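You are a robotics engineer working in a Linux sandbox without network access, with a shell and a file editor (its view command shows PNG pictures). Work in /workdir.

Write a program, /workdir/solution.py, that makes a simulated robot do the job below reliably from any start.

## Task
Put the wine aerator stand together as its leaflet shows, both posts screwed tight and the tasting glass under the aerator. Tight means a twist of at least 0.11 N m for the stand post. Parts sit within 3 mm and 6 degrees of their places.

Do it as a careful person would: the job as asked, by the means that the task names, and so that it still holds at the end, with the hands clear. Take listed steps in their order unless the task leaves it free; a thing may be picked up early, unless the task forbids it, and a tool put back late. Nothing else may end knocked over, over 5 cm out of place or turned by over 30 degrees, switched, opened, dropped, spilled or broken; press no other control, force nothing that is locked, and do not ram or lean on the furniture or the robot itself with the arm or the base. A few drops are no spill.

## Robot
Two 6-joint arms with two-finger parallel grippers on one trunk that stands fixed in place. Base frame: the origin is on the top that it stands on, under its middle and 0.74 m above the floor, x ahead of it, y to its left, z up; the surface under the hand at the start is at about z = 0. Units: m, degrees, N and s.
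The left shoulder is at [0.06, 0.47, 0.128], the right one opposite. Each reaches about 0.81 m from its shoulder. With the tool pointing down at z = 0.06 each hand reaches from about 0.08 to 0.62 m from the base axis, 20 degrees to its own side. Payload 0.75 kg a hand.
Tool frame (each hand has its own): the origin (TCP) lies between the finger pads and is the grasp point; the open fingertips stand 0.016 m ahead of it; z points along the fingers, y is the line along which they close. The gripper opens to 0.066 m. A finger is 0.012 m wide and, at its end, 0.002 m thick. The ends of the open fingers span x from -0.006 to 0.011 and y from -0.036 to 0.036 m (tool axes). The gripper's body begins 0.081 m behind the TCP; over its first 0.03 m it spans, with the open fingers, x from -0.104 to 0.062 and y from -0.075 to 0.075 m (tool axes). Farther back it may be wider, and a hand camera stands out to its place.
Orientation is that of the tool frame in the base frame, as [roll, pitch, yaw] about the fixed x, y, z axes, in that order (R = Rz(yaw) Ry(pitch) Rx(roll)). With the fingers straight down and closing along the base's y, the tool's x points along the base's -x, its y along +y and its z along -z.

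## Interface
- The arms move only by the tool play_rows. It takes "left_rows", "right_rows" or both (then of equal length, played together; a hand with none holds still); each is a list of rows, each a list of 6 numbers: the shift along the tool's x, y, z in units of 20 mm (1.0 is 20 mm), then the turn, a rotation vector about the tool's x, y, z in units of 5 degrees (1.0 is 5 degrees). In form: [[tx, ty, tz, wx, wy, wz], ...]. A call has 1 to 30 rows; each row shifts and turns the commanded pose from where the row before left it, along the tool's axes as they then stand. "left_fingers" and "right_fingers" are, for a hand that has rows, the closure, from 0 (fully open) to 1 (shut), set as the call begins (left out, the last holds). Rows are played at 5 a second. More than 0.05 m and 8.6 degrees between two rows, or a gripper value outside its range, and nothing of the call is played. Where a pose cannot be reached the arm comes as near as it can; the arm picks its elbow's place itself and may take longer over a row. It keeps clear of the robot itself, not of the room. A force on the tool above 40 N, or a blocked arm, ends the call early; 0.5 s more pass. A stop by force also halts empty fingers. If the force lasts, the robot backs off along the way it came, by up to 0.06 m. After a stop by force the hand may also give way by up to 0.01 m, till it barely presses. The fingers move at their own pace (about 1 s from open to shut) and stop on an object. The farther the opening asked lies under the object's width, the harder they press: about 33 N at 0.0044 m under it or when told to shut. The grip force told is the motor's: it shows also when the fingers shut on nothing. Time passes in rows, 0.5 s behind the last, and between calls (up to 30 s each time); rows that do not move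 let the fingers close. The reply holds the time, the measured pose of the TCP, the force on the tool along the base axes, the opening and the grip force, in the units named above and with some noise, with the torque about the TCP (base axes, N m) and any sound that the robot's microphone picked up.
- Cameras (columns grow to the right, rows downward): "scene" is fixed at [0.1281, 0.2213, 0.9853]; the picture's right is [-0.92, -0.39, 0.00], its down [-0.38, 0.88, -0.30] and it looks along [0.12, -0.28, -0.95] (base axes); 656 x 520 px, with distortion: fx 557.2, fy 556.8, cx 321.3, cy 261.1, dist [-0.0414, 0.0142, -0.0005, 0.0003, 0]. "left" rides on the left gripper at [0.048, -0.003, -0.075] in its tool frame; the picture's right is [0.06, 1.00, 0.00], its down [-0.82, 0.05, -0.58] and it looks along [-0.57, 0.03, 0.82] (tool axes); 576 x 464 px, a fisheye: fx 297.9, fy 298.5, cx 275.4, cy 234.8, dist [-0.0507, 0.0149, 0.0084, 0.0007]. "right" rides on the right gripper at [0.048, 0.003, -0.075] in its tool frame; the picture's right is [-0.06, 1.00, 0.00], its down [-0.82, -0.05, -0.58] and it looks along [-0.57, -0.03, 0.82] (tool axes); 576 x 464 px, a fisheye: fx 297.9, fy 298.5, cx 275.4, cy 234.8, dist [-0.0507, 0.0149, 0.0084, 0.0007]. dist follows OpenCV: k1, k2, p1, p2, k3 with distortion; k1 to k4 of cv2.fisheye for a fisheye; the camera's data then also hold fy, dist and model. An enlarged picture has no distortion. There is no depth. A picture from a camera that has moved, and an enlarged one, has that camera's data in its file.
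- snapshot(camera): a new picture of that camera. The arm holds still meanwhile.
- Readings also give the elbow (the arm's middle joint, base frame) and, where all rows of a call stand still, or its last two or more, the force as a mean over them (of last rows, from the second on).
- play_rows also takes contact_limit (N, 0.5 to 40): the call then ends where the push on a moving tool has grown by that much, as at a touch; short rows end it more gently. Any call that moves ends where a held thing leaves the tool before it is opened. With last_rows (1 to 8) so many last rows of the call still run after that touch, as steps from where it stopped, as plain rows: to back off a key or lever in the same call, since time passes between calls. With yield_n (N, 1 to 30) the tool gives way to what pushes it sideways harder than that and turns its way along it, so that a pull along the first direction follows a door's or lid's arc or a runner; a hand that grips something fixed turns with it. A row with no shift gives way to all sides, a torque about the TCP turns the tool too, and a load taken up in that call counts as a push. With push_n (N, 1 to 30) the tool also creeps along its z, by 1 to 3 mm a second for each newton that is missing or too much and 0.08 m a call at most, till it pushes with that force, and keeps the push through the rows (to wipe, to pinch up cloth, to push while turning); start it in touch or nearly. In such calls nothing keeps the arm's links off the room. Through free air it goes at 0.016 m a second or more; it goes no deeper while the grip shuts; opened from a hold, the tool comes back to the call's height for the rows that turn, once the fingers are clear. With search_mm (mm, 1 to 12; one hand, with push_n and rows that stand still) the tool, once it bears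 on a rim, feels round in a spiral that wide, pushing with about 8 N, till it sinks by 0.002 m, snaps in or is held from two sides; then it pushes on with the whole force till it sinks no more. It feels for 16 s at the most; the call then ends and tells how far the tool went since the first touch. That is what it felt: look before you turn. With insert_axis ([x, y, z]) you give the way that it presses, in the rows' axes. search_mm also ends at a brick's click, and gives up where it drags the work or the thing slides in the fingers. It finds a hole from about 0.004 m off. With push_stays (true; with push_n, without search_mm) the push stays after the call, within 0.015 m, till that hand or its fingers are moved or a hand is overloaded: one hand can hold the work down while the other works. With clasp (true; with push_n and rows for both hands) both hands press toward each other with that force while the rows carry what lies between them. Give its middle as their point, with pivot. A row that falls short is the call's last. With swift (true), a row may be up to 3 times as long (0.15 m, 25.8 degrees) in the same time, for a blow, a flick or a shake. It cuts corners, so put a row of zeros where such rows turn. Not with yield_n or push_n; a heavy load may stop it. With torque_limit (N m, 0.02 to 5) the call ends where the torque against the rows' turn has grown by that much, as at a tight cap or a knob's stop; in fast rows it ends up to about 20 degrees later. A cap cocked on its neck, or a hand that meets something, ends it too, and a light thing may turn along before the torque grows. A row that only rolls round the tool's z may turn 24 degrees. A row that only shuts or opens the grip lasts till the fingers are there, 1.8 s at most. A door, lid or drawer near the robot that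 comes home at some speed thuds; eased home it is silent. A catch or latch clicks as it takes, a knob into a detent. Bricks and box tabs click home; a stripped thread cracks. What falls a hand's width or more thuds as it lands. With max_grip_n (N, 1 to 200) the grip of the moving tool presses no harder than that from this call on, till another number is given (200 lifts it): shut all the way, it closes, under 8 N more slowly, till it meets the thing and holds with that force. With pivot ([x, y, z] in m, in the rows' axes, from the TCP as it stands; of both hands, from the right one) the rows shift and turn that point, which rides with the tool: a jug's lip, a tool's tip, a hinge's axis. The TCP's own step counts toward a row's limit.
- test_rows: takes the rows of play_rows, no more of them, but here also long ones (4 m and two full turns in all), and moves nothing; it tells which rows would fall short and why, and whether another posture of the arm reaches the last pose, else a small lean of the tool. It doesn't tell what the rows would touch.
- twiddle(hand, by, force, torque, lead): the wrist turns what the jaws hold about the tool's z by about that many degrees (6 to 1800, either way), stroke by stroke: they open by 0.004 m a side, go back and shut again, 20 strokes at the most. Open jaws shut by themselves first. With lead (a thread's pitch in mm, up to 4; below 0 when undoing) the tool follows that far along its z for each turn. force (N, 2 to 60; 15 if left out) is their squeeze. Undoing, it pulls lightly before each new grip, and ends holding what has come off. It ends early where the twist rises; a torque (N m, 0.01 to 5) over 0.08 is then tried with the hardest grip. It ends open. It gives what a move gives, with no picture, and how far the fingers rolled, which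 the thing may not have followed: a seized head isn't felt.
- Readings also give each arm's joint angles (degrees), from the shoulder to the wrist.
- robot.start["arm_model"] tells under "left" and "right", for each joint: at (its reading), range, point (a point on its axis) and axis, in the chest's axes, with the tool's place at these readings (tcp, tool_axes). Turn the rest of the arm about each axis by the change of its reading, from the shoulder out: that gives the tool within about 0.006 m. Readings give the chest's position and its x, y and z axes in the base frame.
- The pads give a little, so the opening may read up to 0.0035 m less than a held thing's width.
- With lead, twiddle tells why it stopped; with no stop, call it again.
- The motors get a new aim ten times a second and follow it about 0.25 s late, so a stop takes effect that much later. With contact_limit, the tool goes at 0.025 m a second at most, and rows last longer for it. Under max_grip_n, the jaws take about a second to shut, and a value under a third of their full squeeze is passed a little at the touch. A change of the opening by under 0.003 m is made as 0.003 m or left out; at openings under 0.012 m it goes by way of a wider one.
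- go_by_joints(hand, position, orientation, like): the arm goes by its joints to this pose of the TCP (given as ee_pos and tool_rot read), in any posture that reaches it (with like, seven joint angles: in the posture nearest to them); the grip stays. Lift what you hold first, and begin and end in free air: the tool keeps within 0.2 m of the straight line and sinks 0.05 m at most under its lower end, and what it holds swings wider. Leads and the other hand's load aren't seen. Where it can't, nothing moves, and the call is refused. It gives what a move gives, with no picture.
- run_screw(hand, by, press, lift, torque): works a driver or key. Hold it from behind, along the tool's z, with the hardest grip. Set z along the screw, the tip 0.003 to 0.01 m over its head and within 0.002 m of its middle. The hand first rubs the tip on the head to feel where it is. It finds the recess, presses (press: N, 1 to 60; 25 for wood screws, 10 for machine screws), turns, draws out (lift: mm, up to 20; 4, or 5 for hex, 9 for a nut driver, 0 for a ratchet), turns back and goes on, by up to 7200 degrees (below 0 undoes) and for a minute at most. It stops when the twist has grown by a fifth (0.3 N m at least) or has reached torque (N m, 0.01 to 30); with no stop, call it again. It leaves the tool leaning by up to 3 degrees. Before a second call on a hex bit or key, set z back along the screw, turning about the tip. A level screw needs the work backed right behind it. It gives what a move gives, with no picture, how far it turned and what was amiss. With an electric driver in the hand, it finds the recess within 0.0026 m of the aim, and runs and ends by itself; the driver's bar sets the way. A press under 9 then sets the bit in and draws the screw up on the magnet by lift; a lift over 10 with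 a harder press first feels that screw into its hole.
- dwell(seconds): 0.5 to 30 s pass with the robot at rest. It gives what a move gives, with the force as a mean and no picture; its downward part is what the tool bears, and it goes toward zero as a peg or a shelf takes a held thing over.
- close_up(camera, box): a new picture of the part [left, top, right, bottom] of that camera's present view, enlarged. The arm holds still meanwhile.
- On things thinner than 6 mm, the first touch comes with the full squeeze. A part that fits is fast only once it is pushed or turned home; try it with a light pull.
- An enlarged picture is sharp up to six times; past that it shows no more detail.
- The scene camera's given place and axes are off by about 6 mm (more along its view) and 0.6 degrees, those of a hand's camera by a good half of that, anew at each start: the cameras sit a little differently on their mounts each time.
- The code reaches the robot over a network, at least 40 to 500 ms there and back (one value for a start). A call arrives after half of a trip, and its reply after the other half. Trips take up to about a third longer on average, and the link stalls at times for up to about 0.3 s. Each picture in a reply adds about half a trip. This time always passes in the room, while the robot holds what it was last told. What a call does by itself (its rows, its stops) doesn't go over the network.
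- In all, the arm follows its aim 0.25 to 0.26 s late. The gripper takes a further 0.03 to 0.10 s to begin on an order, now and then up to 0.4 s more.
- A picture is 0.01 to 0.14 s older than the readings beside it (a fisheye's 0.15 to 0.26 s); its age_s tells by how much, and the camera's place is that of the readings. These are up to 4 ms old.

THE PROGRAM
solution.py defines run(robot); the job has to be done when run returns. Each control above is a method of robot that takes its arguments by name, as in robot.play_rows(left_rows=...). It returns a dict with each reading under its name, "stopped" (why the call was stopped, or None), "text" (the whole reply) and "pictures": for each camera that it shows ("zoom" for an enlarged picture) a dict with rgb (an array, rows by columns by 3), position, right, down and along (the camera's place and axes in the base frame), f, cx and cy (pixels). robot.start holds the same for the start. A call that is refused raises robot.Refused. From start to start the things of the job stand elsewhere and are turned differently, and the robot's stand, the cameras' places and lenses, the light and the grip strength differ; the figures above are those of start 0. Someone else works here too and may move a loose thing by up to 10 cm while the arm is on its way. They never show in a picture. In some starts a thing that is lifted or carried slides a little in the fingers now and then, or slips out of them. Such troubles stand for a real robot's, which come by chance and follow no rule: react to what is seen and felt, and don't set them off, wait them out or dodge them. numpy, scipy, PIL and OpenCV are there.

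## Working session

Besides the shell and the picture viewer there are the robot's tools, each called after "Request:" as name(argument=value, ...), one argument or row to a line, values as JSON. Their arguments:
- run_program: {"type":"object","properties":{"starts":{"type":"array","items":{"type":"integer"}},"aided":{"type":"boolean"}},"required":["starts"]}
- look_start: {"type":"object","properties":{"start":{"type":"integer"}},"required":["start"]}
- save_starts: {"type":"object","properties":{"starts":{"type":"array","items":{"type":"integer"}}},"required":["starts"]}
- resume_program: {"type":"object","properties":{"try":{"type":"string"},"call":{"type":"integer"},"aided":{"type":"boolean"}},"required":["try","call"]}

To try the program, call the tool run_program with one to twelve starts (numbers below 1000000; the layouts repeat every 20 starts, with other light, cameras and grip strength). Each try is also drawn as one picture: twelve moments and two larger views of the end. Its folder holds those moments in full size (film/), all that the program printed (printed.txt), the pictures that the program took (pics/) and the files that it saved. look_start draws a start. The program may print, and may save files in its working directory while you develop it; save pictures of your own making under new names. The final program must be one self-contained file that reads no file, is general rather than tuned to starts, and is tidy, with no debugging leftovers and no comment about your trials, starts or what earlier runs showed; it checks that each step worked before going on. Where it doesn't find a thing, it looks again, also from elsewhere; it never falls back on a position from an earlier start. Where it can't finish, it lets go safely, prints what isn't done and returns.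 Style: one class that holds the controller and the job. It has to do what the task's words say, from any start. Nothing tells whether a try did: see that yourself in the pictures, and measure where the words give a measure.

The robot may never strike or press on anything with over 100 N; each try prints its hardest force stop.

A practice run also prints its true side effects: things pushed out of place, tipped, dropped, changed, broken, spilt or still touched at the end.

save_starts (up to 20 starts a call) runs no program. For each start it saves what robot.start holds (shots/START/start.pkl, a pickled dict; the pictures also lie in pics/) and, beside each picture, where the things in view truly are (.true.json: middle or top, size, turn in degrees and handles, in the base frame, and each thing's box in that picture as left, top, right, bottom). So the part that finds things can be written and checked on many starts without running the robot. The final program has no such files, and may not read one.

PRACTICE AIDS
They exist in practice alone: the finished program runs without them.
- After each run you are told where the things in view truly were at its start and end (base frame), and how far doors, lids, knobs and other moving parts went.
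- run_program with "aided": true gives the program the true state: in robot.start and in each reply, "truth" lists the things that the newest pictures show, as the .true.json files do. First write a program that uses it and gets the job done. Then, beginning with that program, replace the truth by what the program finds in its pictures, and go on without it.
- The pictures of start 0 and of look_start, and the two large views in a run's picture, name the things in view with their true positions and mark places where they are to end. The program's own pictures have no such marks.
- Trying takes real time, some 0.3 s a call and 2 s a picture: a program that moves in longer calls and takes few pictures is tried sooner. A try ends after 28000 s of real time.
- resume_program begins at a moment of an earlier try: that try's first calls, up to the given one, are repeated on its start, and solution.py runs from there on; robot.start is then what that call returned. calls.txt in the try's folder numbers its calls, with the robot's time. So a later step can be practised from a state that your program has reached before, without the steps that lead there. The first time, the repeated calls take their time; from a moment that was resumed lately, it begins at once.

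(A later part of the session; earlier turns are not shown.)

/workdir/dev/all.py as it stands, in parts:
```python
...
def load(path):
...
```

Request:
run_program(
  starts=[112,113,114,115,116,117,118,119,120,121,128,129],
)

```text
start 112: the program ran to its end; ended at 1301 s after 717 calls; force stops 0; side effects: none; picture: runs/039_start112/film.png
truly, at the start (base frame, m): steel drip dish middle [0.262, 0.133, 0.018], turned 71.0 degrees; stemless tasting glass middle [0.248, 0.236, 0.046], turned 103.0 degrees; oak bridge middle [0.429, -0.28, 0.026], turned -90.0 degrees; wine aerator middle [0.192, -0.025, 0.053], turned -169.0 degrees; sediment strainer middle [0.281, -0.306, 0.023], turned -105.0 degrees; stand post middle [0.414, 0.12, 0.084], turned -90.0 degrees; stand post middle [0.414, 0.205, 0.084], turned -90.0 degrees; slate stand base middle [0.324, -0.05, 0.024], turned -90.0 degrees; aerator stand work board middle [0.344, -0.05, 0.031], turned -90.0 degrees; aerator stand leaflet middle [0.635, -0.01, 0.133], turned -90.0 degrees
truly, at the end (base frame, m): steel drip dish middle [0.323, -0.049, 0.029], turned -15.0 degrees; stemless tasting glass middle [0.322, -0.048, 0.061], turned -11.0 degrees; oak bridge middle [0.323, -0.05, 0.167], turned -89.0 degrees; wine aerator middle [0.323, -0.051, 0.166], turned -168.0 degrees; sediment strainer middle [0.322, -0.051, 0.207], turned -85.0 degrees; stand post middle [0.323, 0.012, 0.1], turned -106.0 degrees; stand post middle [0.324, -0.112, 0.1], turned -135.0 degrees; sealed tea tin middle [0.154, 0.595, 0.011], turned -90.0 degrees
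The stand is put together.

start 113: the program ran to its end; ended at 1167 s after 627 calls; force stops 0; side effects: none; picture: runs/039_start113/film.png
truly, at the start (base frame, m): steel drip dish middle [0.185, 0.13, 0.018], turned -34.0 degrees; stemless tasting glass middle [0.279, 0.153, 0.046], turned 103.0 degrees; oak bridge middle [0.429, -0.23, 0.026], turned -90.0 degrees; wine aerator middle [0.207, -0.034, 0.053], turned -169.0 degrees; sediment strainer middle [0.265, -0.336, 0.023], turned 93.0 degrees; stand post middle [0.414, 0.17, 0.084], turned -90.0 degrees; stand post middle [0.414, 0.255, 0.084], turned -90.0 degrees; slate stand base middle [0.324, 0.0, 0.024], turned -90.0 degrees; aerator stand work board middle [0.344, 0.0, 0.031], turned -90.0 degrees; aerator stand leaflet middle [0.628, -0.007, 0.133], turned -91.0 degrees
truly, at the end (base frame, m): steel drip dish middle [0.323, -0.002, 0.029], turned -126.0 degrees; stemless tasting glass middle [0.324, -0.001, 0.061], turned 11.0 degrees; oak bridge middle [0.323, 0.0, 0.167], turned -91.0 degrees; wine aerator middle [0.323, 0.0, 0.166], turned -150.0 degrees; sediment strainer middle [0.323, -0.001, 0.207], turned 82.0 degrees; stand post middle [0.324, 0.061, 0.1], turned -123.0 degrees; stand post middle [0.322, -0.063, 0.1], turned -125.0 degrees; sealed tea tin middle [0.154, 0.645, 0.011], turned -90.0 degrees; chocolate carton middle [0.034, 0.645, 0.01], turned -90.0 degrees
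The stand is put together.

start 114: the program ran to its end; ended at 897 s after 552 calls; force stops 0; side effects: none; picture: runs/039_start114/film.png
truly, at the start (base frame, m): steel drip dish middle [0.199, 0.046, 0.018], turned -63.0 degrees; stemless tasting glass middle [0.212, 0.164, 0.046], turned -46.0 degrees; oak bridge middle [0.429, -0.23, 0.026], turned -90.0 degrees; wine aerator middle [0.194, -0.286, 0.053], turned -113.0 degrees; sediment strainer middle [0.212, -0.07, 0.023], turned -123.0 degrees; stand post middle [0.414, 0.17, 0.084], turned -90.0 degrees; stand post middle [0.414, 0.255, 0.084], turned -90.0 degrees; slate stand base middle [0.324, 0.0, 0.024], turned -90.0 degrees; aerator stand work board middle [0.344, 0.0, 0.031], turned -90.0 degrees; aerator stand leaflet middle [0.631, -0.002, 0.133], turned -90.0 degrees
truly, at the end (base frame, m): steel drip dish middle [0.323, -0.002, 0.029], turned -52.0 degrees; stemless tasting glass middle [0.322, -0.001, 0.061], turned -45.0 degrees; oak bridge middle [0.323, -0.002, 0.167], turned -90.0 degrees; wine aerator middle [0.323, -0.001, 0.166], turned -86.0 degrees; sediment strainer middle [0.322, -0.002, 0.207], turned -126.0 degrees; stand post middle [0.322, 0.06, 0.1], turned -104.0 degrees; stand post middle [0.322, -0.064, 0.1], turned -123.0 degrees
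The stand is put together.

start 115: the program ran to its end; ended at 946 s after 569 calls; force stops 0; side effects: none; picture: runs/039_start115/film.png
truly, at the start (base frame, m): steel drip dish middle [0.214, 0.009, 0.018], turned 103.0 degrees; stemless tasting glass middle [0.209, 0.341, 0.046], turned -168.0 degrees; oak bridge middle [0.429, -0.18, 0.026], turned -90.0 degrees; wine aerator middle [0.247, -0.212, 0.053], turned 0.0 degrees; sediment strainer middle [0.28, -0.286, 0.023], turned 97.0 degrees; stand post middle [0.414, 0.22, 0.084], turned -90.0 degrees; stand post middle [0.414, 0.305, 0.084], turned -90.0 degrees; slate stand base middle [0.324, 0.05, 0.024], turned -90.0 degrees; aerator stand work board middle [0.344, 0.05, 0.031], turned -90.0 degrees; aerator stand leaflet middle [0.631, -0.014, 0.133], turned -90.0 degrees
truly, at the end (base frame, m): steel drip dish middle [0.318, 0.049, 0.029], turned 61.0 degrees; stemless tasting glass middle [0.319, 0.049, 0.061], turned 180.0 degrees; oak bridge middle [0.319, 0.05, 0.167], turned -92.0 degrees; wine aerator middle [0.319, 0.05, 0.166], turned -7.0 degrees; sediment strainer middle [0.319, 0.051, 0.207], turned -89.0 degrees; stand post middle [0.316, -0.013, 0.1], turned -122.0 degrees; stand post middle [0.321, 0.111, 0.1], turned -133.0 degrees; sealed tea tin middle [0.154, 0.695, 0.011], turned -90.0 degrees; chocolate carton middle [0.034, 0.695, 0.01], turned -90.0 degrees
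The stand is put together.

start 116: the program ran to its end; ended at 1244 s after 610 calls; force stops 0; side effects: none; picture: runs/039_start116/film.png
truly, at the start (base frame, m): steel drip dish middle [0.184, 0.183, 0.018], turned 177.0 degrees; stemless tasting glass middle [0.087, 0.035, 0.027], turned 89.0 degrees; oak bridge middle [0.379, -0.23, 0.026], turned -90.0 degrees; wine aerator middle [0.142, -0.117, 0.053], turned -38.0 degrees; sediment strainer middle [0.187, -0.259, 0.023], turned -90.0 degrees; stand post middle [0.364, 0.17, 0.084], turned -90.0 degrees; stand post middle [0.364, 0.255, 0.084], turned -90.0 degrees; slate stand base middle [0.274, 0.0, 0.024], turned -90.0 degrees; aerator stand work board middle [0.294, 0.0, 0.031], turned -90.0 degrees; aerator stand leaflet middle [0.582, -0.016, 0.133], turned -92.0 degrees
truly, at the end (base frame, m): steel drip dish middle [0.276, 0.007, 0.029], turned 137.0 degrees; stemless tasting glass middle [0.275, 0.008, 0.061], turned -35.0 degrees; oak bridge middle [0.275, 0.008, 0.167], turned -84.0 degrees; wine aerator middle [0.275, 0.007, 0.166], turned -44.0 degrees; sediment strainer middle [0.275, 0.006, 0.207], turned -120.0 degrees; stand post middle [0.269, 0.069, 0.1], turned -121.0 degrees; stand post middle [0.282, -0.055, 0.1], turned -136.0 degrees; chocolate carton middle [-0.016, 0.645, 0.01], turned -90.0 degrees
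The stand is put together.

start 117: the program ran to its end; ended at 1006 s after 545 calls; force stops 0; side effects: none; picture: runs/039_start117/film.png
truly, at the start (base frame, m): steel drip dish middle [0.181, -0.062, 0.018], turned -15.0 degrees; stemless tasting glass middle [0.235, 0.278, 0.046], turned -101.0 degrees; oak bridge middle [0.429, -0.23, 0.026], turned -90.0 degrees; wine aerator middle [0.209, -0.148, 0.03], turned -88.0 degrees; sediment strainer middle [0.261, -0.273, 0.023], turned 111.0 degrees; stand post middle [0.414, 0.17, 0.084], turned -90.0 degrees; stand post middle [0.414, 0.255, 0.084], turned -90.0 degrees; slate stand base middle [0.324, 0.0, 0.024], turned -90.0 degrees; aerator stand work board middle [0.344, 0.0, 0.031], turned -90.0 degrees; aerator stand leaflet middle [0.635, -0.019, 0.133], turned -90.0 degrees
truly, at the end (base frame, m): steel drip dish middle [0.319, 0.005, 0.029], turned 7.0 degrees; stemless tasting glass middle [0.319, 0.007, 0.061], turned -169.0 degrees; oak bridge middle [0.318, 0.006, 0.167], turned -88.0 degrees; wine aerator middle [0.318, 0.005, 0.166], turned -178.0 degrees; sediment strainer middle [0.318, 0.004, 0.207], turned 158.0 degrees; stand post middle [0.316, 0.068, 0.1], turned -125.0 degrees; stand post middle [0.321, -0.056, 0.1], turned -137.0 degrees; sealed tea tin middle [0.154, 0.645, 0.011], turned -90.0 degrees
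The stand is put together.

start 118: the program ran to its end; ended at 994 s after 528 calls; force stops 0; side effects: none; picture: runs/039_start118/film.png
truly, at the start (base frame, m): steel drip dish middle [0.186, 0.249, 0.018], turned -18.0 degrees; stemless tasting glass middle [0.285, 0.166, 0.046], turned -167.0 degrees; oak bridge middle [0.429, -0.23, 0.026], turned -90.0 degrees; wine aerator middle [0.203, -0.142, 0.053], turned 59.0 degrees; sediment strainer middle [0.222, -0.249, 0.023], turned -95.0 degrees; stand post middle [0.414, 0.17, 0.084], turned -90.0 degrees; stand post middle [0.414, 0.255, 0.084], turned -90.0 degrees; slate stand base middle [0.324, 0.0, 0.024], turned -90.0 degrees; aerator stand work board middle [0.344, 0.0, 0.031], turned -90.0 degrees; aerator stand leaflet middle [0.631, 0.062, 0.133], turned -89.0 degrees
truly, at the end (base frame, m): steel drip dish middle [0.322, 0.001, 0.029], turned -23.0 degrees; stemless tasting glass middle [0.322, 0.001, 0.061], turned 112.0 degrees; oak bridge middle [0.323, 0.001, 0.167], turned -90.0 degrees; wine aerator middle [0.324, 0.001, 0.166], turned 69.0 degrees; sediment strainer middle [0.324, 0.002, 0.207], turned -56.0 degrees; stand post middle [0.323, -0.061, 0.1], turned -120.0 degrees; stand post middle [0.323, 0.063, 0.1], turned -115.0 degrees; sealed tea tin middle [0.154, 0.645, 0.011], turned -90.0 degrees; chocolate carton middle [0.034, 0.645, 0.01], turned -90.0 degrees
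The stand is put together.

start 119: the program ran to its end; ended at 1023 s after 549 calls; force stops 0; side effects: none; picture: runs/039_start119/film.png
truly, at the start (base frame, m): steel drip dish middle [0.246, 0.158, 0.018], turned -112.0 degrees; stemless tasting glass middle [0.233, 0.263, 0.046], turned -175.0 degrees; oak bridge middle [0.429, -0.23, 0.026], turned -90.0 degrees; wine aerator middle [0.184, -0.146, 0.053], turned 131.0 degrees; sediment strainer middle [0.22, -0.309, 0.023], turned -175.0 degrees; stand post middle [0.414, 0.17, 0.084], turned -90.0 degrees; stand post middle [0.414, 0.255, 0.084], turned -90.0 degrees; slate stand base middle [0.324, 0.0, 0.024], turned -90.0 degrees; aerator stand work board middle [0.344, 0.0, 0.031], turned -90.0 degrees; aerator stand leaflet middle [0.629, 0.0, 0.133], turned -90.0 degrees
truly, at the end (base frame, m): steel drip dish middle [0.322, 0.002, 0.029], turned -152.0 degrees; stemless tasting glass middle [0.322, 0.001, 0.061], turned 170.0 degrees; oak bridge middle [0.322, 0.001, 0.167], turned -90.0 degrees; wine aerator middle [0.321, 0.001, 0.166], turned 146.0 degrees; sediment strainer middle [0.32, 0.0, 0.207], turned -135.0 degrees; stand post middle [0.322, 0.064, 0.1], turned -120.0 degrees; stand post middle [0.322, -0.06, 0.1], turned -120.0 degrees; sealed tea tin middle [0.154, 0.645, 0.011], turned -90.0 degrees; chocolate carton middle [0.034, 0.645, 0.01], turned -90.0 degrees
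The stand is put together.

start 120: the program ran to its end; ended at 1299 s after 726 calls; force stops 0; side effects: none; picture: runs/039_start120/film.png
truly, at the start (base frame, m): steel drip dish middle [0.23, 0.171, 0.018], turned -107.0 degrees; stemless tasting glass middle [0.191, 0.051, 0.046], turned 41.0 degrees; oak bridge middle [0.429, -0.23, 0.026], turned -90.0 degrees; wine aerator middle [0.275, -0.249, 0.03], turned -178.0 degrees; sediment strainer middle [0.204, -0.301, 0.023], turned 33.0 degrees; stand post middle [0.414, 0.17, 0.084], turned -90.0 degrees; stand post middle [0.414, 0.255, 0.084], turned -90.0 degrees; slate stand base middle [0.324, 0.0, 0.024], turned -90.0 degrees; aerator stand work board middle [0.344, 0.0, 0.031], turned -90.0 degrees; aerator stand leaflet middle [0.632, -0.012, 0.133], turned -90.0 degrees
truly, at the end (base frame, m): steel drip dish middle [0.32, 0.002, 0.029], turned -179.0 degrees; stemless tasting glass middle [0.322, 0.002, 0.061], turned 178.0 degrees; oak bridge middle [0.321, 0.001, 0.167], turned -91.0 degrees; wine aerator middle [0.321, 0.001, 0.166], turned -1.0 degrees; sediment strainer middle [0.322, 0.002, 0.207], turned 62.0 degrees; stand post middle [0.319, -0.06, 0.1], turned -144.0 degrees; stand post middle [0.322, 0.064, 0.1], turned -133.0 degrees; chocolate carton middle [0.034, 0.645, 0.01], turned -90.0 degrees
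The stand is put together.

start 121: the program ran to its end; ended at 1135 s after 635 calls; force stops 0; side effects: none; picture: runs/039_start121/film.png
truly, at the start (base frame, m): steel drip dish middle [0.184, 0.067, 0.018], turned -57.0 degrees; stemless tasting glass middle [0.12, 0.227, 0.028], turned 80.0 degrees; oak bridge middle [0.429, -0.23, 0.026], turned -90.0 degrees; wine aerator middle [0.213, -0.111, 0.053], turned 159.0 degrees; sediment strainer middle [0.252, -0.258, 0.023], turned 120.0 degrees; stand post middle [0.414, 0.17, 0.084], turned -90.0 degrees; stand post middle [0.414, 0.255, 0.084], turned -90.0 degrees; slate stand base middle [0.324, 0.0, 0.024], turned -90.0 degrees; aerator stand work board middle [0.344, 0.0, 0.031], turned -90.0 degrees; aerator stand leaflet middle [0.625, 0.054, 0.133], turned -90.0 degrees
truly, at the end (base frame, m): steel drip dish middle [0.32, 0.001, 0.029], turned -73.0 degrees; stemless tasting glass middle [0.321, 0.0, 0.061], turned -133.0 degrees; oak bridge middle [0.32, 0.0, 0.167], turned -91.0 degrees; wine aerator middle [0.321, 0.0, 0.166], turned 173.0 degrees; sediment strainer middle [0.321, 0.001, 0.207], turned 169.0 degrees; stand post middle [0.321, 0.062, 0.1], turned -122.0 degrees; stand post middle [0.319, -0.062, 0.1], turned -119.0 degrees; sealed tea tin middle [0.154, 0.645, 0.011], turned -90.0 degrees; chocolate carton middle [0.034, 0.645, 0.01], turned -90.0 degrees
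The stand is put together.

start 128: the program ran to its end; ended at 1143 s after 662 calls; force stops 0; side effects: none; picture: runs/039_start128/film.png
truly, at the start (base frame, m): steel drip dish middle [0.177, 0.141, 0.018], turned -160.0 degrees; stemless tasting glass middle [0.185, 0.246, 0.046], turned 113.0 degrees; oak bridge middle [0.429, -0.23, 0.026], turned -90.0 degrees; wine aerator middle [0.188, -0.061, 0.053], turned 9.0 degrees; sediment strainer middle [0.197, -0.268, 0.023], turned 160.0 degrees; stand post middle [0.414, 0.17, 0.084], turned -90.0 degrees; stand post middle [0.414, 0.255, 0.084], turned -90.0 degrees; slate stand base middle [0.324, 0.0, 0.024], turned -90.0 degrees; aerator stand work board middle [0.344, 0.0, 0.031], turned -90.0 degrees; aerator stand leaflet middle [0.622, -0.034, 0.133], turned -90.0 degrees
truly, at the end (base frame, m): steel drip dish middle [0.321, -0.003, 0.029], turned -49.0 degrees; stemless tasting glass middle [0.321, -0.002, 0.061], turned 52.0 degrees; oak bridge middle [0.321, -0.003, 0.167], turned -92.0 degrees; wine aerator middle [0.321, -0.004, 0.166], turned 8.0 degrees; sediment strainer middle [0.321, -0.005, 0.207], turned 161.0 degrees; stand post middle [0.323, 0.059, 0.1], turned -112.0 degrees; stand post middle [0.319, -0.065, 0.1], turned -139.0 degrees; sealed tea tin middle [0.154, 0.645, 0.011], turned -90.0 degrees
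The stand is put together.

start 129: the program ran to its end; ended at 1080 s after 579 calls; force stops 0; side effects: none; picture: runs/039_start129/film.png
truly, at the start (base frame, m): steel drip dish middle [0.125, -0.046, 0.017], turned -47.0 degrees; stemless tasting glass middle [0.135, 0.233, 0.046], turned -79.0 degrees; oak bridge middle [0.379, -0.23, 0.026], turned -90.0 degrees; wine aerator middle [0.234, -0.17, 0.055], turned -90.0 degrees; sediment strainer middle [0.198, -0.266, 0.023], turned -29.0 degrees; stand post middle [0.364, 0.17, 0.084], turned -90.0 degrees; stand post middle [0.364, 0.255, 0.084], turned -90.0 degrees; slate stand base middle [0.274, 0.0, 0.024], turned -90.0 degrees; aerator stand work board middle [0.294, 0.0, 0.031], turned -90.0 degrees; aerator stand leaflet middle [0.583, -0.029, 0.133], turned -92.0 degrees
truly, at the end (base frame, m): steel drip dish middle [0.271, 0.001, 0.029], turned 4.0 degrees; stemless tasting glass middle [0.27, 0.0, 0.061], turned -71.0 degrees; oak bridge middle [0.27, 0.0, 0.167], turned -93.0 degrees; wine aerator middle [0.27, 0.001, 0.166], turned -93.0 degrees; sediment strainer middle [0.271, 0.0, 0.207], turned -46.0 degrees; stand post middle [0.273, 0.062, 0.1], turned -125.0 degrees; stand post middle [0.267, -0.062, 0.1], turned -128.0 degrees
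The stand is put together.
```

```bash
cd /workdir; python3 - <<'E'
import numpy as np,json,glob,re
E={112:[(323,-49),(322,-48),(323,-50),(323,-51),(322,-51),(323,12),(324,-112)],
113:[(323,-2),(324,-1),(323,0),(323,0),(323,-1),(324,61),(322,-63)],
114:[(323,-2),(322,-1),(323,-2),(323,-1),(322,-2),(322,60),(322,-64)],
115:[(318,49),(319,49),(319,50),(319,50),(319,51),(316,-13),(321,111)],
116:[(276,7),(275,8),(275,8),(275,7),(275,6),(269,69),(282,-55)],
117:[(319,5),(319,7),(318,6),(318,5),(318,4),(316,68),(321,-56)],
118:[(322,1),(322,1),(323,1),(324,1),(324,2),(323,-61),(323,63)],
119:[(322,2),(322,1),(322,1),(321,1),(320,0),(322,64),(322,-60)],
120:[(320,2),(322,2),(321,1),(321,1),(322,2),(319,-60),(322,64)],
121:[(320,1),(321,0),(320,0),(321,0),(321,1),(321,62),(319,-62)],
128:[(321,-3),(321,-2),(321,-3),(321,-4),(321,-5),(323,59),(319,-65)],
129:[(271,1),(270,0),(270,0),(270,1),(271,0),(273,62),(267,-62)]}
for s,v in E.items():
    v=np.array(v,float);c=v[5:].mean(0)
    print(s,'vs base centre',np.linalg.norm(v[:5]-c,axis=1).round(1),'glass-dish, glass-aerator',np.linalg.norm(v[1]-v[[0,3]],axis=1).round(1),end='  ')
    pics=sorted(glob.glob(f'runs/039_start{s}/pics/*.json'))[3:]
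    P=[(int(re.findall(r'(\d+)_[a-z]+.json',p)[0]),p.split('_')[-1][0],json.load(open(p))['position']) for p in pics]
    print('pictures',len(P),'surveys at',[P[i][0] for i in range(len(P)) if P[i][1]=='l' and P[i][2][2]>.27 and P[i][2][1]>.26 and not(P[i-1][1]=='l' and P[i-1][2][2]>.27 and P[i-1][2][1]>.26)])
E
```

```text
112 vs base centre [1.1 2.5 0.5 1.1 1.8] glass-dish, glass-aerator [1.4 3.2]  pictures 98 surveys at [18, 450]
113 vs base centre [1. 1. 1. 1. 0.] glass-dish, glass-aerator [1.4 1.4]  pictures 86 surveys at [18, 556]
114 vs base centre [1.  1.  1.  1.4 0. ] glass-dish, glass-aerator [1.4 1. ]  pictures 73 surveys at [18]
115 vs base centre [0.5 0.5 1.1 1.1 2.1] glass-dish, glass-aerator [1. 1.]  pictures 73 surveys at [18]
116 vs base centre [0.5 1.1 1.1 0.5 1.1] glass-dish, glass-aerator [1.4 1. ]  pictures 80 surveys at [19]
117 vs base centre [1.1 1.1 0.5 1.1 2.1] glass-dish, glass-aerator [2.  2.2]  pictures 71 surveys at [18]
118 vs base centre [1.  1.  0.  1.  1.4] glass-dish, glass-aerator [0. 2.]  pictures 71 surveys at [18]
119 vs base centre [0.  1.  1.  1.4 2.8] glass-dish, glass-aerator [1. 1.]  pictures 73 surveys at [18]
120 vs base centre [0.5 1.5 1.1 1.1 1.5] glass-dish, glass-aerator [2.  1.4]  pictures 112 surveys at [18, 376, 557]
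121 vs base centre [1.  1.  0.  1.  1.4] glass-dish, glass-aerator [1.4 0. ]  pictures 81 surveys at [18]
128 vs base centre [0. 1. 0. 1. 2.] glass-dish, glass-aerator [1. 2.]  pictures 95 surveys at [18, 642]
129 vs base centre [1.4 0.  0.  1.  1. ] glass-dish, glass-aerator [1.4 1. ]  pictures 77 surveys at [18]
```

View /workdir/runs/039_start116/film.png

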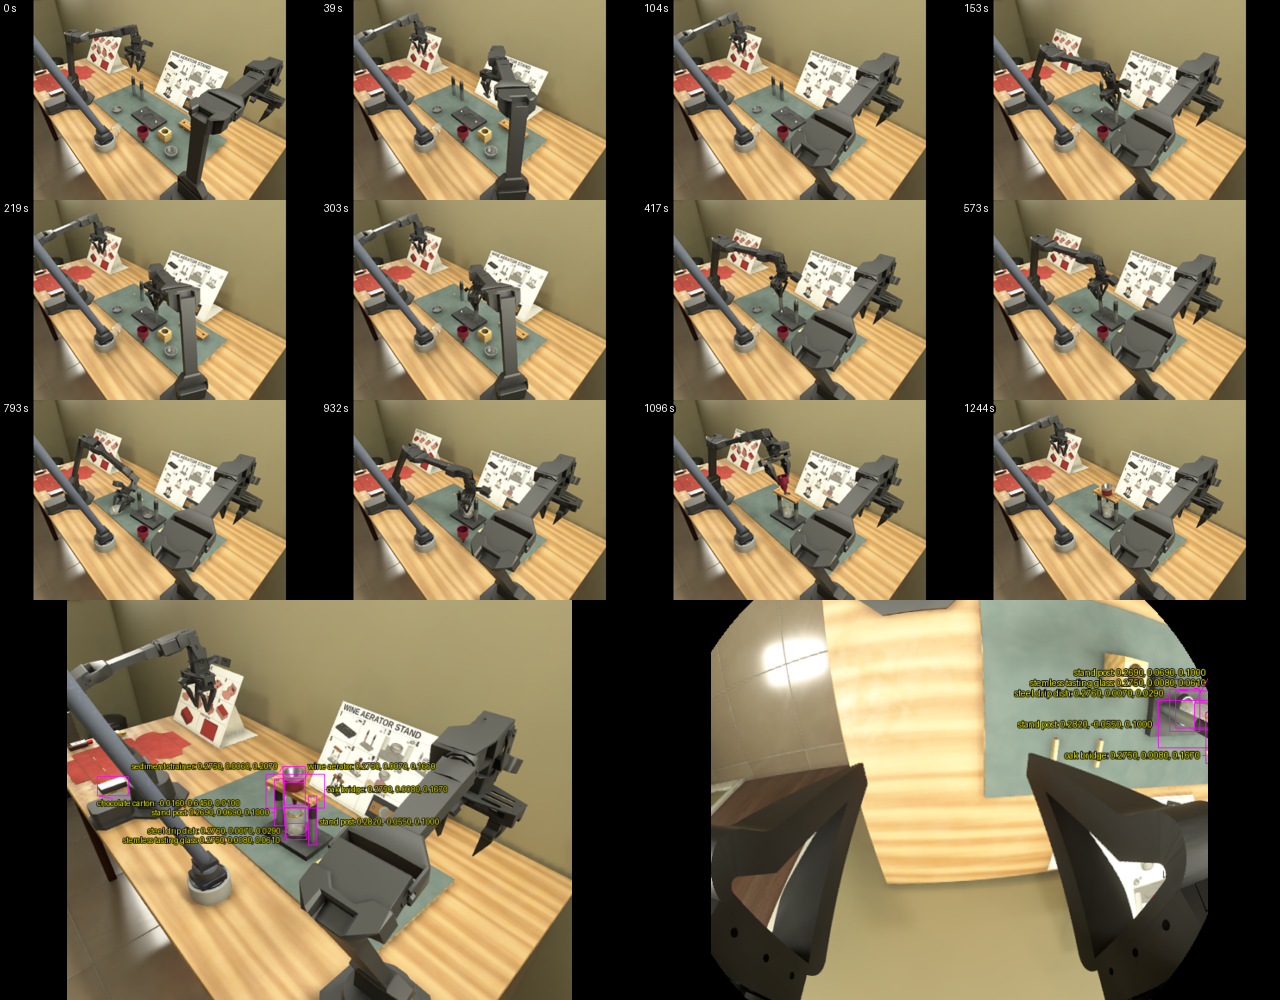

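```bash
cd /workdir; cmp solution.py /tmp/solution_039.py && echo same; ls runs | tail -15; for s in 112 113 120 128; do echo "== $s"; ls runs/039_start$s; cat runs/039_start$s/printed.txt | tail -20; wc -l runs/039_start$s/calls.txt; done
```

```text
same
036_start62
037_start62
038_start62
039_start112
039_start113
039_start114
039_start115
039_start116
039_start117
039_start118
039_start119
039_start120
039_start121
039_start128
039_start129
== 112
calls.txt
film
film.png
pics
printed.txt
solution.py
The stand is put together.
717 runs/039_start112/calls.txt
== 113
calls.txt
film
film.png
pics
printed.txt
solution.py
The stand is put together.
627 runs/039_start113/calls.txt
== 120
calls.txt
film
film.png
pics
printed.txt
solution.py
The stand is put together.
726 runs/039_start120/calls.txt
== 128
calls.txt
film
film.png
pics
printed.txt
solution.py
The stand is put together.
662 runs/039_start128/calls.txt
```

```bash
cd /workdir; ls src dev
```

```text
dev:
_cat.py
all.py
at.py
base.py
build.py
cache.py
cal.py
dims.pkl
dims.py
dims2.py
dims3.py
dims4.py
drag.py
drops.py
e1.py
e2.py
e3.py
e4.py
e5.py
e6.py
e7.py
e8.py
ed.py
events.py
fine.py
fing.py
gauge.py
goon.py
kin.py
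lagdata.py
lib.py
loc.pkl
logged.py
main.py
mock.py
mock2.py
screws.py
show.py
stylus.py
t1.py
t10.py
t11.py
t12.py
t13.py
t14.py
t15.py
t16.py
t17.py
t18.py
t19.py
t2.py
t20.py
t21.py
t22.py
t23.py
t24.py
t25.py
t26.py
t27.py
t28.py
t29.py
t3.py
t30.py
t31.py
t32.py
t33.py
t34.py
t35.py
t4.py
t5.py
t6.py
t7.py
t8.py
t9.py
tries.py
vis.py

src:
00_head.py
10_geometry.py
20_shapes.py
30_edges.py
40_arms.py
50_finding.py
55_grasps.py
60_controller.py
70_run.py
```

```bash
cd /workdir; for spec in "112 425 456" "113 530 562" "120 352 382" "120 535 562" "128 615 648"; do set -- $spec; echo "== $1"; sed -n "$2,$3p" runs/039_start$1/calls.txt | cut -c1-150; done; ls runs/039_start112/pics | head -5; cat m.py | head -30
```

```text
== 112
425 799.3 s play_rows
426 799.5 s snapshot
427 804.4 s play_rows
428 805.4 s play_rows
429 805.6 s snapshot
430 807.8 s play_rows
431 822.5 s play_rows
432 830.5 s play_rows
433 833.9 s play_rows
434 834.8 s play_rows
435 835.0 s snapshot
436 836.7 s play_rows
437 840.6 s play_rows
438 846.5 s play_rows
439 847.9 s play_rows
440 857.5 s play_rows
441 866.6 s play_rows
442 870.0 s play_rows
443 871.9 s play_rows
444 872.8 s play_rows
445 873.1 s snapshot
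446 874.7 s play_rows
447 875.8 s play_rows
448 878.1 s play_rows
449 879.6 s play_rows
450 882.6 s play_rows
451 883.5 s play_rows
452 883.7 s snapshot
453 888.5 s play_rows
454 892.3 s play_rows
455 893.2 s play_rows
456 893.4 s snapshot
== 113
530 986.5 s play_rows
531 997.4 s play_rows
532 1004.0 s play_rows
533 1005.8 s play_rows
534 1006.8 s play_rows
535 1007.1 s snapshot
536 1008.6 s play_rows
537 1010.1 s play_rows
538 1011.3 s play_rows
539 1012.5 s play_rows
540 1013.8 s play_rows
541 1015.0 s play_rows
542 1018.0 s play_rows
543 1019.2 s play_rows
544 1020.4 s play_rows
545 1022.1 s play_rows
546 1025.1 s play_rows
547 1026.1 s play_rows
548 1026.4 s snapshot
549 1032.6 s play_rows
550 1035.6 s play_rows
551 1036.7 s play_rows
552 1036.9 s snapshot
553 1040.5 s play_rows
554 1041.5 s play_rows
555 1041.8 s snapshot
556 1044.2 s play_rows
557 1045.5 s play_rows
558 1046.7 s play_rows
559 1048.0 s play_rows
560 1049.2 s play_rows
561 1050.4 s play_rows
562 1051.6 s play_rows
== 120
352 636.4 s play_rows
353 636.5 s snapshot
354 641.2 s play_rows
355 642.0 s play_rows
356 642.1 s snapshot
357 644.2 s play_rows
358 652.6 s play_rows
359 656.5 s play_rows
360 657.3 s play_rows
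361 657.4 s snapshot
362 658.8 s play_rows
363 659.8 s play_rows
364 661.8 s play_rows
365 662.8 s play_rows
366 663.9 s play_rows
367 664.9 s play_rows
368 666.3 s play_rows
369 668.7 s play_rows
370 669.5 s play_rows
371 669.7 s snapshot
372 676.1 s play_rows
373 680.5 s play_rows
374 683.9 s play_rows
375 684.8 s play_rows
376 684.8 s snapshot
377 687.0 s play_rows
378 687.8 s play_rows
379 688.0 s snapshot
380 689.5 s play_rows
381 690.5 s play_rows
382 691.5 s play_rows
== 120
535 957.4 s play_rows
536 960.2 s play_rows
537 961.0 s play_rows
538 961.1 s snapshot
539 964.6 s play_rows
540 965.4 s play_rows
541 965.5 s snapshot
542 994.9 s play_rows
543 995.7 s play_rows
544 995.8 s snapshot
545 1001.6 s play_rows
546 1002.5 s play_rows
547 1002.5 s snapshot
548 1010.2 s play_rows
549 1012.0 s play_rows
550 1012.8 s play_rows
551 1013.0 s snapshot
552 1020.7 s play_rows
553 1023.6 s play_rows
554 1028.5 s play_rows
555 1029.3 s play_rows
556 1029.4 s snapshot
557 1030.5 s play_rows
558 1031.6 s play_rows
559 1034.6 s play_rows
560 1036.5 s play_rows
561 1039.1 s play_rows
562 1040.0 s play_rows
== 128
615 1060.8 s play_rows
616 1064.5 s play_rows
617 1065.4 s play_rows
618 1065.6 s snapshot
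619 1067.0 s play_rows
620 1069.3 s play_rows
621 1071.0 s play_rows
622 1073.5 s play_rows
623 1074.4 s play_rows
624 1074.6 s snapshot
625 1080.5 s play_rows
626 1082.8 s play_rows
627 1083.7 s play_rows
628 1083.8 s snapshot
629 1086.5 s play_rows
630 1087.4 s play_rows
631 1087.5 s snapshot
632 1090.1 s play_rows
633 1091.2 s play_rows
634 1092.2 s play_rows
635 1093.3 s play_rows
636 1094.5 s play_rows
637 1095.5 s play_rows
638 1096.6 s play_rows
639 1097.7 s play_rows
640 1098.8 s play_rows
641 1099.9 s play_rows
642 1100.8 s play_rows
643 1101.0 s snapshot
644 1103.5 s play_rows
645 1105.0 s play_rows
646 1107.9 s play_rows
647 1108.8 s play_rows
648 1108.9 s snapshot
000_left.json
000_left.png
000_right.json
000_right.png
000_scene.json
import sys,numpy as np
from PIL import Image
def montage(files,out,cols=3,scale=1.0):
    ims=[Image.open(f).convert('RGB') if isinstance(f,str) else Image.fromarray(f) for f in files]
    w=max(i.width for i in ims);h=max(i.height for i in ims)
    rows=(len(ims)+cols-1)//cols
    M=Image.new('RGB',(w*cols,h*rows))
    for k,i in enumerate(ims): M.paste(i,((k%cols)*w,(k//cols)*h))
    if scale!=1: M=M.resize((int(M.width*scale),int(M.height*scale)),Image.LANCZOS)
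    M.save(out)
if __name__=='__main__':
    montage(sys.argv[4:],sys.argv[1],int(sys.argv[2]),float(sys.argv[3]))
```

```bash
cd /workdir; cat > /tmp/mm.py <<'E'
import sys,glob,os
from PIL import Image,ImageDraw
s,lo,hi,out=sys.argv[1],int(sys.argv[2]),int(sys.argv[3]),sys.argv[4]
fs=[f for f in sorted(glob.glob(f'/workdir/runs/039_start{s}/pics/*.png')) if lo<=int(os.path.basename(f).split('_')[0])<=hi]
print([os.path.basename(f) for f in fs])
w,h=384,310;cols=4
M=Image.new('RGB',(w*cols,h*((len(fs)+cols-1)//cols)))
for k,f in enumerate(fs):
    i=Image.open(f).convert('RGB').resize((w,h));ImageDraw.Draw(i).text((4,4),os.path.basename(f),fill=(255,255,0))
    M.paste(i,((k%cols)*w,(k//cols)*h))
M.save(out)
E
python3 /tmp/mm.py 112 405 470 /tmp/a112.png; python3 /tmp/mm.py 113 500 570 /tmp/a113.png; python3 /tmp/mm.py 120 330 392 /tmp/a120.png;  python3 /tmp/mm.py 120 510 575 /tmp/b120.png; python3 /tmp/mm.py 128 595 662 /tmp/a128.png; for s in 112 113 120 128 114; do echo $s; ls runs/039_start$s/pics/*.png | xargs -n1 basename | tr '\n' ' ' | sed 's/.png//g'; echo; done
```

```text
['414_right.png', '419_right.png', '430_right.png', '441_left.png', '444_left.png', '447_left.png', '450_left.png', '453_left.png', '456_left.png', '460_right.png', '464_right.png', '467_right.png', '470_right.png']
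['506_right.png', '510_right.png', '513_right.png', '526_right.png', '531_right.png', '536_right.png', '543_left.png', '546_left.png', '549_left.png', '553_left.png', '556_left.png', '559_left.png', '563_right.png', '566_right.png', '569_right.png']
['349_left.png', '356_left.png', '364_left.png', '367_left.png', '370_left.png', '373_left.png', '376_left.png', '379_left.png', '384_right.png', '387_right.png', '390_right.png']
['514_left.png', '519_left.png', '524_left.png', '535_left.png', '545_left.png', '548_left.png', '551_left.png', '554_left.png', '557_left.png', '560_left.png', '565_right.png', '568_right.png', '571_right.png', '574_right.png']
['613_left.png', '618_left.png', '623_right.png', '630_left.png', '633_left.png', '636_left.png', '639_left.png', '642_left.png', '645_left.png', '649_right.png', '652_right.png', '655_right.png', '659_right.png', '662_right.png']
112
000_left 000_right 000_scene 003_left 007_left 010_left 014_left 018_left 022_left 027_right 031_right 034_right 038_right 042_right 046_right 052_left 066_left 071_left 074_left 097_left 102_left 119_left 125_left 132_right 142_right 165_right 187_right 207_right 227_right 237_left 248_left 251_left 254_left 279_left 285_left 289_left 299_left 319_left 339_left 358_left 377_left 386_right 396_right 400_right 414_right 419_right 430_right 441_left 444_left 447_left 450_left 453_left 456_left 460_right 464_right 467_right 470_right 473_right 476_right 483_left 493_right 501_right 505_right 508_right 518_right 523_right 530_left 539_left 544_left 557_left 563_right 576_right 581_right 584_right 605_right 610_right 613_right 617_right 623_right 634_right 638_right 641_right 651_right 655_right 667_right 673_right 678_right 687_right 691_right 694_right 717_right 722_right 727_right 735_right 739_right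 742_right 754_right 760_right 763_right 766_right 770_right 
113
000_left 000_right 000_scene 003_left 007_left 010_left 014_left 018_left 022_left 027_right 031_right 034_right 038_right 042_right 046_right 052_left 062_left 068_left 071_left 093_left 099_left 107_right 117_right 141_right 163_right 184_right 204_right 213_left 225_left 228_left 231_left 245_left 249_left 274_left 279_left 283_left 293_left 312_left 335_left 359_left 377_left 384_left 399_left 404_left 407_left 427_left 432_left 438_left 448_left 452_left 455_left 477_left 482_left 485_left 488_left 495_right 506_right 510_right 513_right 526_right 531_right 536_right 543_left 546_left 549_left 553_left 556_left 559_left 563_right 566_right 569_right 572_right 575_right 578_right 585_left 598_left 602_left 606_left 624_left 629_left 634_right 642_right 646_right 649_right 661_right 666_right 669_right 672_right 677_right 
120
000_left 000_right 000_scene 003_left 007_left 010_left 014_left 018_left 022_left 027_right 031_right 034_right 038_right 042_right 046_right 052_left 061_left 065_left 068_left 090_left 096_left 104_right 114_right 136_right 158_right 183_right 203_right 212_left 222_left 225_left 228_left 248_left 254_left 258_left 268_left 287_left 306_left 326_left 349_left 356_left 364_left 367_left 370_left 373_left 376_left 379_left 384_right 387_right 390_right 393_right 396_right 399_right 405_left 415_left 420_left 424_left 446_left 452_left 458_left 471_left 478_left 487_left 492_left 495_left 514_left 519_left 524_left 535_left 545_left 548_left 551_left 554_left 557_left 560_left 565_right 568_right 571_right 574_right 577_right 580_right 585_right 589_right 592_right 595_right 598_right 603_right 608_right 615_right 619_right 622_right 632_right 637_right 640_right 644_right 648_right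 654_right 658_right 661_right 677_right 682_right 688_right 696_right 701_right 705_right 723_right 728_right 732_right 742_right 746_right 750_right 763_right 768_right 772_left 775_left 779_left 
128
000_left 000_right 000_scene 003_left 007_left 010_left 014_left 018_left 022_left 027_right 031_right 034_right 038_right 042_right 046_right 052_left 060_left 065_left 069_left 078_left 083_left 100_left 106_left 113_right 123_right 146_right 172_right 191_right 210_right 219_left 228_left 231_left 234_left 255_left 259_left 273_left 277_left 280_left 297_left 301_left 313_left 318_left 323_left 332_left 352_left 376_left 397_left 413_left 421_left 428_left 432_left 435_left 450_left 454_left 475_left 481_left 486_left 495_left 499_left 503_left 513_left 518_left 521_left 524_left 531_right 544_right 548_right 551_right 563_right 569_right 575_left 584_left 588_left 592_left 613_left 618_left 623_right 630_left 633_left 636_left 639_left 642_left 645_left 649_right 652_right 655_right 659_right 662_right 665_right 670_right 676_right 680_right 683_right 696_right 701_right 705_left 708_left 712_left 
114
000_left 000_right 000_scene 003_left 007_left 010_left 014_left 018_left 022_left 026_right 030_right 033_right 037_right 041_right 045_right 051_left 061_left 066_left 069_left 094_left 100_left 108_right 118_right 139_right 160_right 181_right 200_right 209_left 220_left 223_left 226_left 240_left 244_left 257_left 262_left 267_left 276_left 298_left 319_left 340_left 357_left 365_left 372_left 376_left 379_left 394_left 399_left 404_left 415_left 419_left 422_left 445_left 450_left 453_left 457_left 463_right 471_right 475_right 478_right 495_right 500_right 504_right 513_right 517_right 521_right 538_right 543_right 548_right 561_right 565_right 568_right 580_right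 585_right 590_left 593_left 597_left 
```

```bash
cd /workdir; grep -n "def \|^class " src/60_controller.py; grep -n "def survey" -A48 src/60_controller.py
```

```text
3:class StandAssembler:
6:    def __init__(self, robot):
18:    def say(self, *a):  # DBG
23:    def take_readings(self, reply):
31:    def tool(self, arm):
34:    def play(self, arm, rows, **options):
39:    def follow(self, arm, path, stride, **options):
60:    def slide(self, arm, goal, stride=0.015):
69:    def settle(self, arm, goal, point=(0, 0, 0), tolerance=0.0008, slop=0.002):
79:    def obstacles(self, but=()):
89:    def travel(self, arm, *goals):
100:    def own_side(self, arm, position, heading=0, lean=0):
105:    def park(self, arm):
110:    def set_gap(self, arm, gap, **options):
115:    def bodies(self, but=()):
123:    def shoot(self, arm):
130:    def calibrate_mount(self, arm, views):
139:    def known(self, *names):
142:    def missing(self):
145:    def due(self):
148:    def lose(self, name):
154:    def free_arm(self, point):
160:    def locate(self, view):
162:        def camera(errors):
180:    def look(self, arm):
183:    def survey(self):
199:    def calibrate(self, views, board_doubt):
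216:    def inspect(self, arm, target, count, distance=0.09):
234:    def refit(self, thing, views, across, up, tilt, start=None):
244:    def candidates(self, name, views, filled, floors, count):
266:    def adopt(self, name, pose, views):
276:    def identify(self, views):
290:    def track_stand(self, views, across=0.0015):
315:    def track(self, thing, views, across, up, tilt, start=None):
328:    def track_held(self, arm, view):
330:        def fit_from(slack, swing=0, drop=0):
338:        def support(result):
356:    def search(self, views):
365:    def take_stock(self):
376:    def look_again(self):
394:    def seat(self, name):
399:    def in_seat(self, name):
402:    def is_seated(self, name, margin=0.0):
411:    def take_over(self, arm):
416:    def pick(self, arm, name, tool):
446:    def carry(self, arm, poses):
458:    def offset(self, arm, goal):
462:    def line_up(self, arm, goal, height):
471:    def lower(self, arm, goal):
482:    def put(self, arm, name):
484:        def sight():
494:        def has_room():
526:    def set_down(self, arm, poses):
538:    def let_go(self, arm):
547:    def resting_places(self, thing):
553:    def shove(self, thing):
567:    def fetch(self, name):
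588:    def twist(self, arm, degrees, sink):
598:    def stroke(self, arm, end, friction):
608:    def screw(self, name):
610:        def grasp():
613:        def sight():
648:    def advance(self):
672:    def unload(self, arm, anywhere):
690:    def clear_hands(self, anywhere):
702:    def attempt(self, step, *arguments):
712:    def recover(self):
717:    def check_stand(self):
725:    def work(self):
183:    def survey(self):
184-        """Pictures of the whole work area from the empty hands; from other places each time."""
185-        views, rng = [], np.random.default_rng(self.surveys)
186-        for arm in self.arms:
187-            for position, heading, lean in [] if arm.held else SURVEY:
188-                x, y, turn = rng.uniform(-1, 1, 3) * (0.04, 0.04, 25) * (self.surveys > 0)
189-                goals = np.array([self.own_side(arm, np.add(position, (x, y, z)), heading + turn, lean)
190-                                  for z in (0, 0.04, 0.08)])
191-                goals = goals[in_range(goals) & (arm_room(arm, goals, self.obstacles(), arm.gap) > TRAVEL_ROOM)]
192-                if len(goals):
193-                    self.travel(arm, *goals)
194-                    views.append(self.shoot(arm))
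195-            self.park(arm)
196-        self.surveys += 1
197-        return views
198-
199-    def calibrate(self, views, board_doubt):
200-        """Learns both arms' errors afresh from the views, and moves the board to where the arms agree that it is."""
201-        for arm in self.arms:
202-            sizes = ERROR_SIZES.copy()
203-            sizes[0, :2] += board_doubt
204-            arm.errors, arm.covariance = np.zeros(sizes.shape), np.diag(sizes.ravel() ** 2)
205-            self.calibrate_mount(arm, [view for view in views if view.arm is arm])
206-        for view in views:
207-            self.locate(view)
208-        for view in views:
209-            self.locate(view)
210-        if board_doubt:
211-            left, right = (arm.errors[0, :2] for arm in self.arms)
212-            turn = (left[0] - right[0]) / (self.arms[0].shoulder[1] - self.arms[1].shoulder[1])
213-            board = self.things["board"]
214-            board.pose = spun(turn) @ frame((*-(left + right) / 2, 0)) @ board.pose
215-
216-    def inspect(self, arm, target, count, distance=0.09):
217-        """Up to so many close pictures of a point, from directions as different as the arm can manage."""
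218-        tools = tools_at(target, (0.012, 0, distance))
219-        joints = joints_for(arm, tools)
220-        tools, joints = tools[in_range(joints)], joints[in_range(joints)]
221-        eyes = (tools @ true_mount(arm))[:, :3, 3]
222-        blocked = [is_hidden(target[None] + 0.04 * unit(eye - target), eye, self.bodies())[0] for eye in eyes]
223-        cost = 0.05 * np.abs(joints - arm.joints).max(1) + np.array(blocked)
224-        cost[arm_room(arm, joints, self.obstacles(), arm.gap) < TRAVEL_ROOM] = np.inf
225-        views = []
226-        while len(views) < count and np.isfinite(cost).any():
227-            order = cheapest(cost, 6)
228-            best = order[self.travel(arm, *joints[order])]
229-            views.append(self.look(arm))
230-            cost[best] = np.inf
231-            cost += np.exp(4 * (unit(eyes - target) @ unit(eyes[best] - target) - 1))
```

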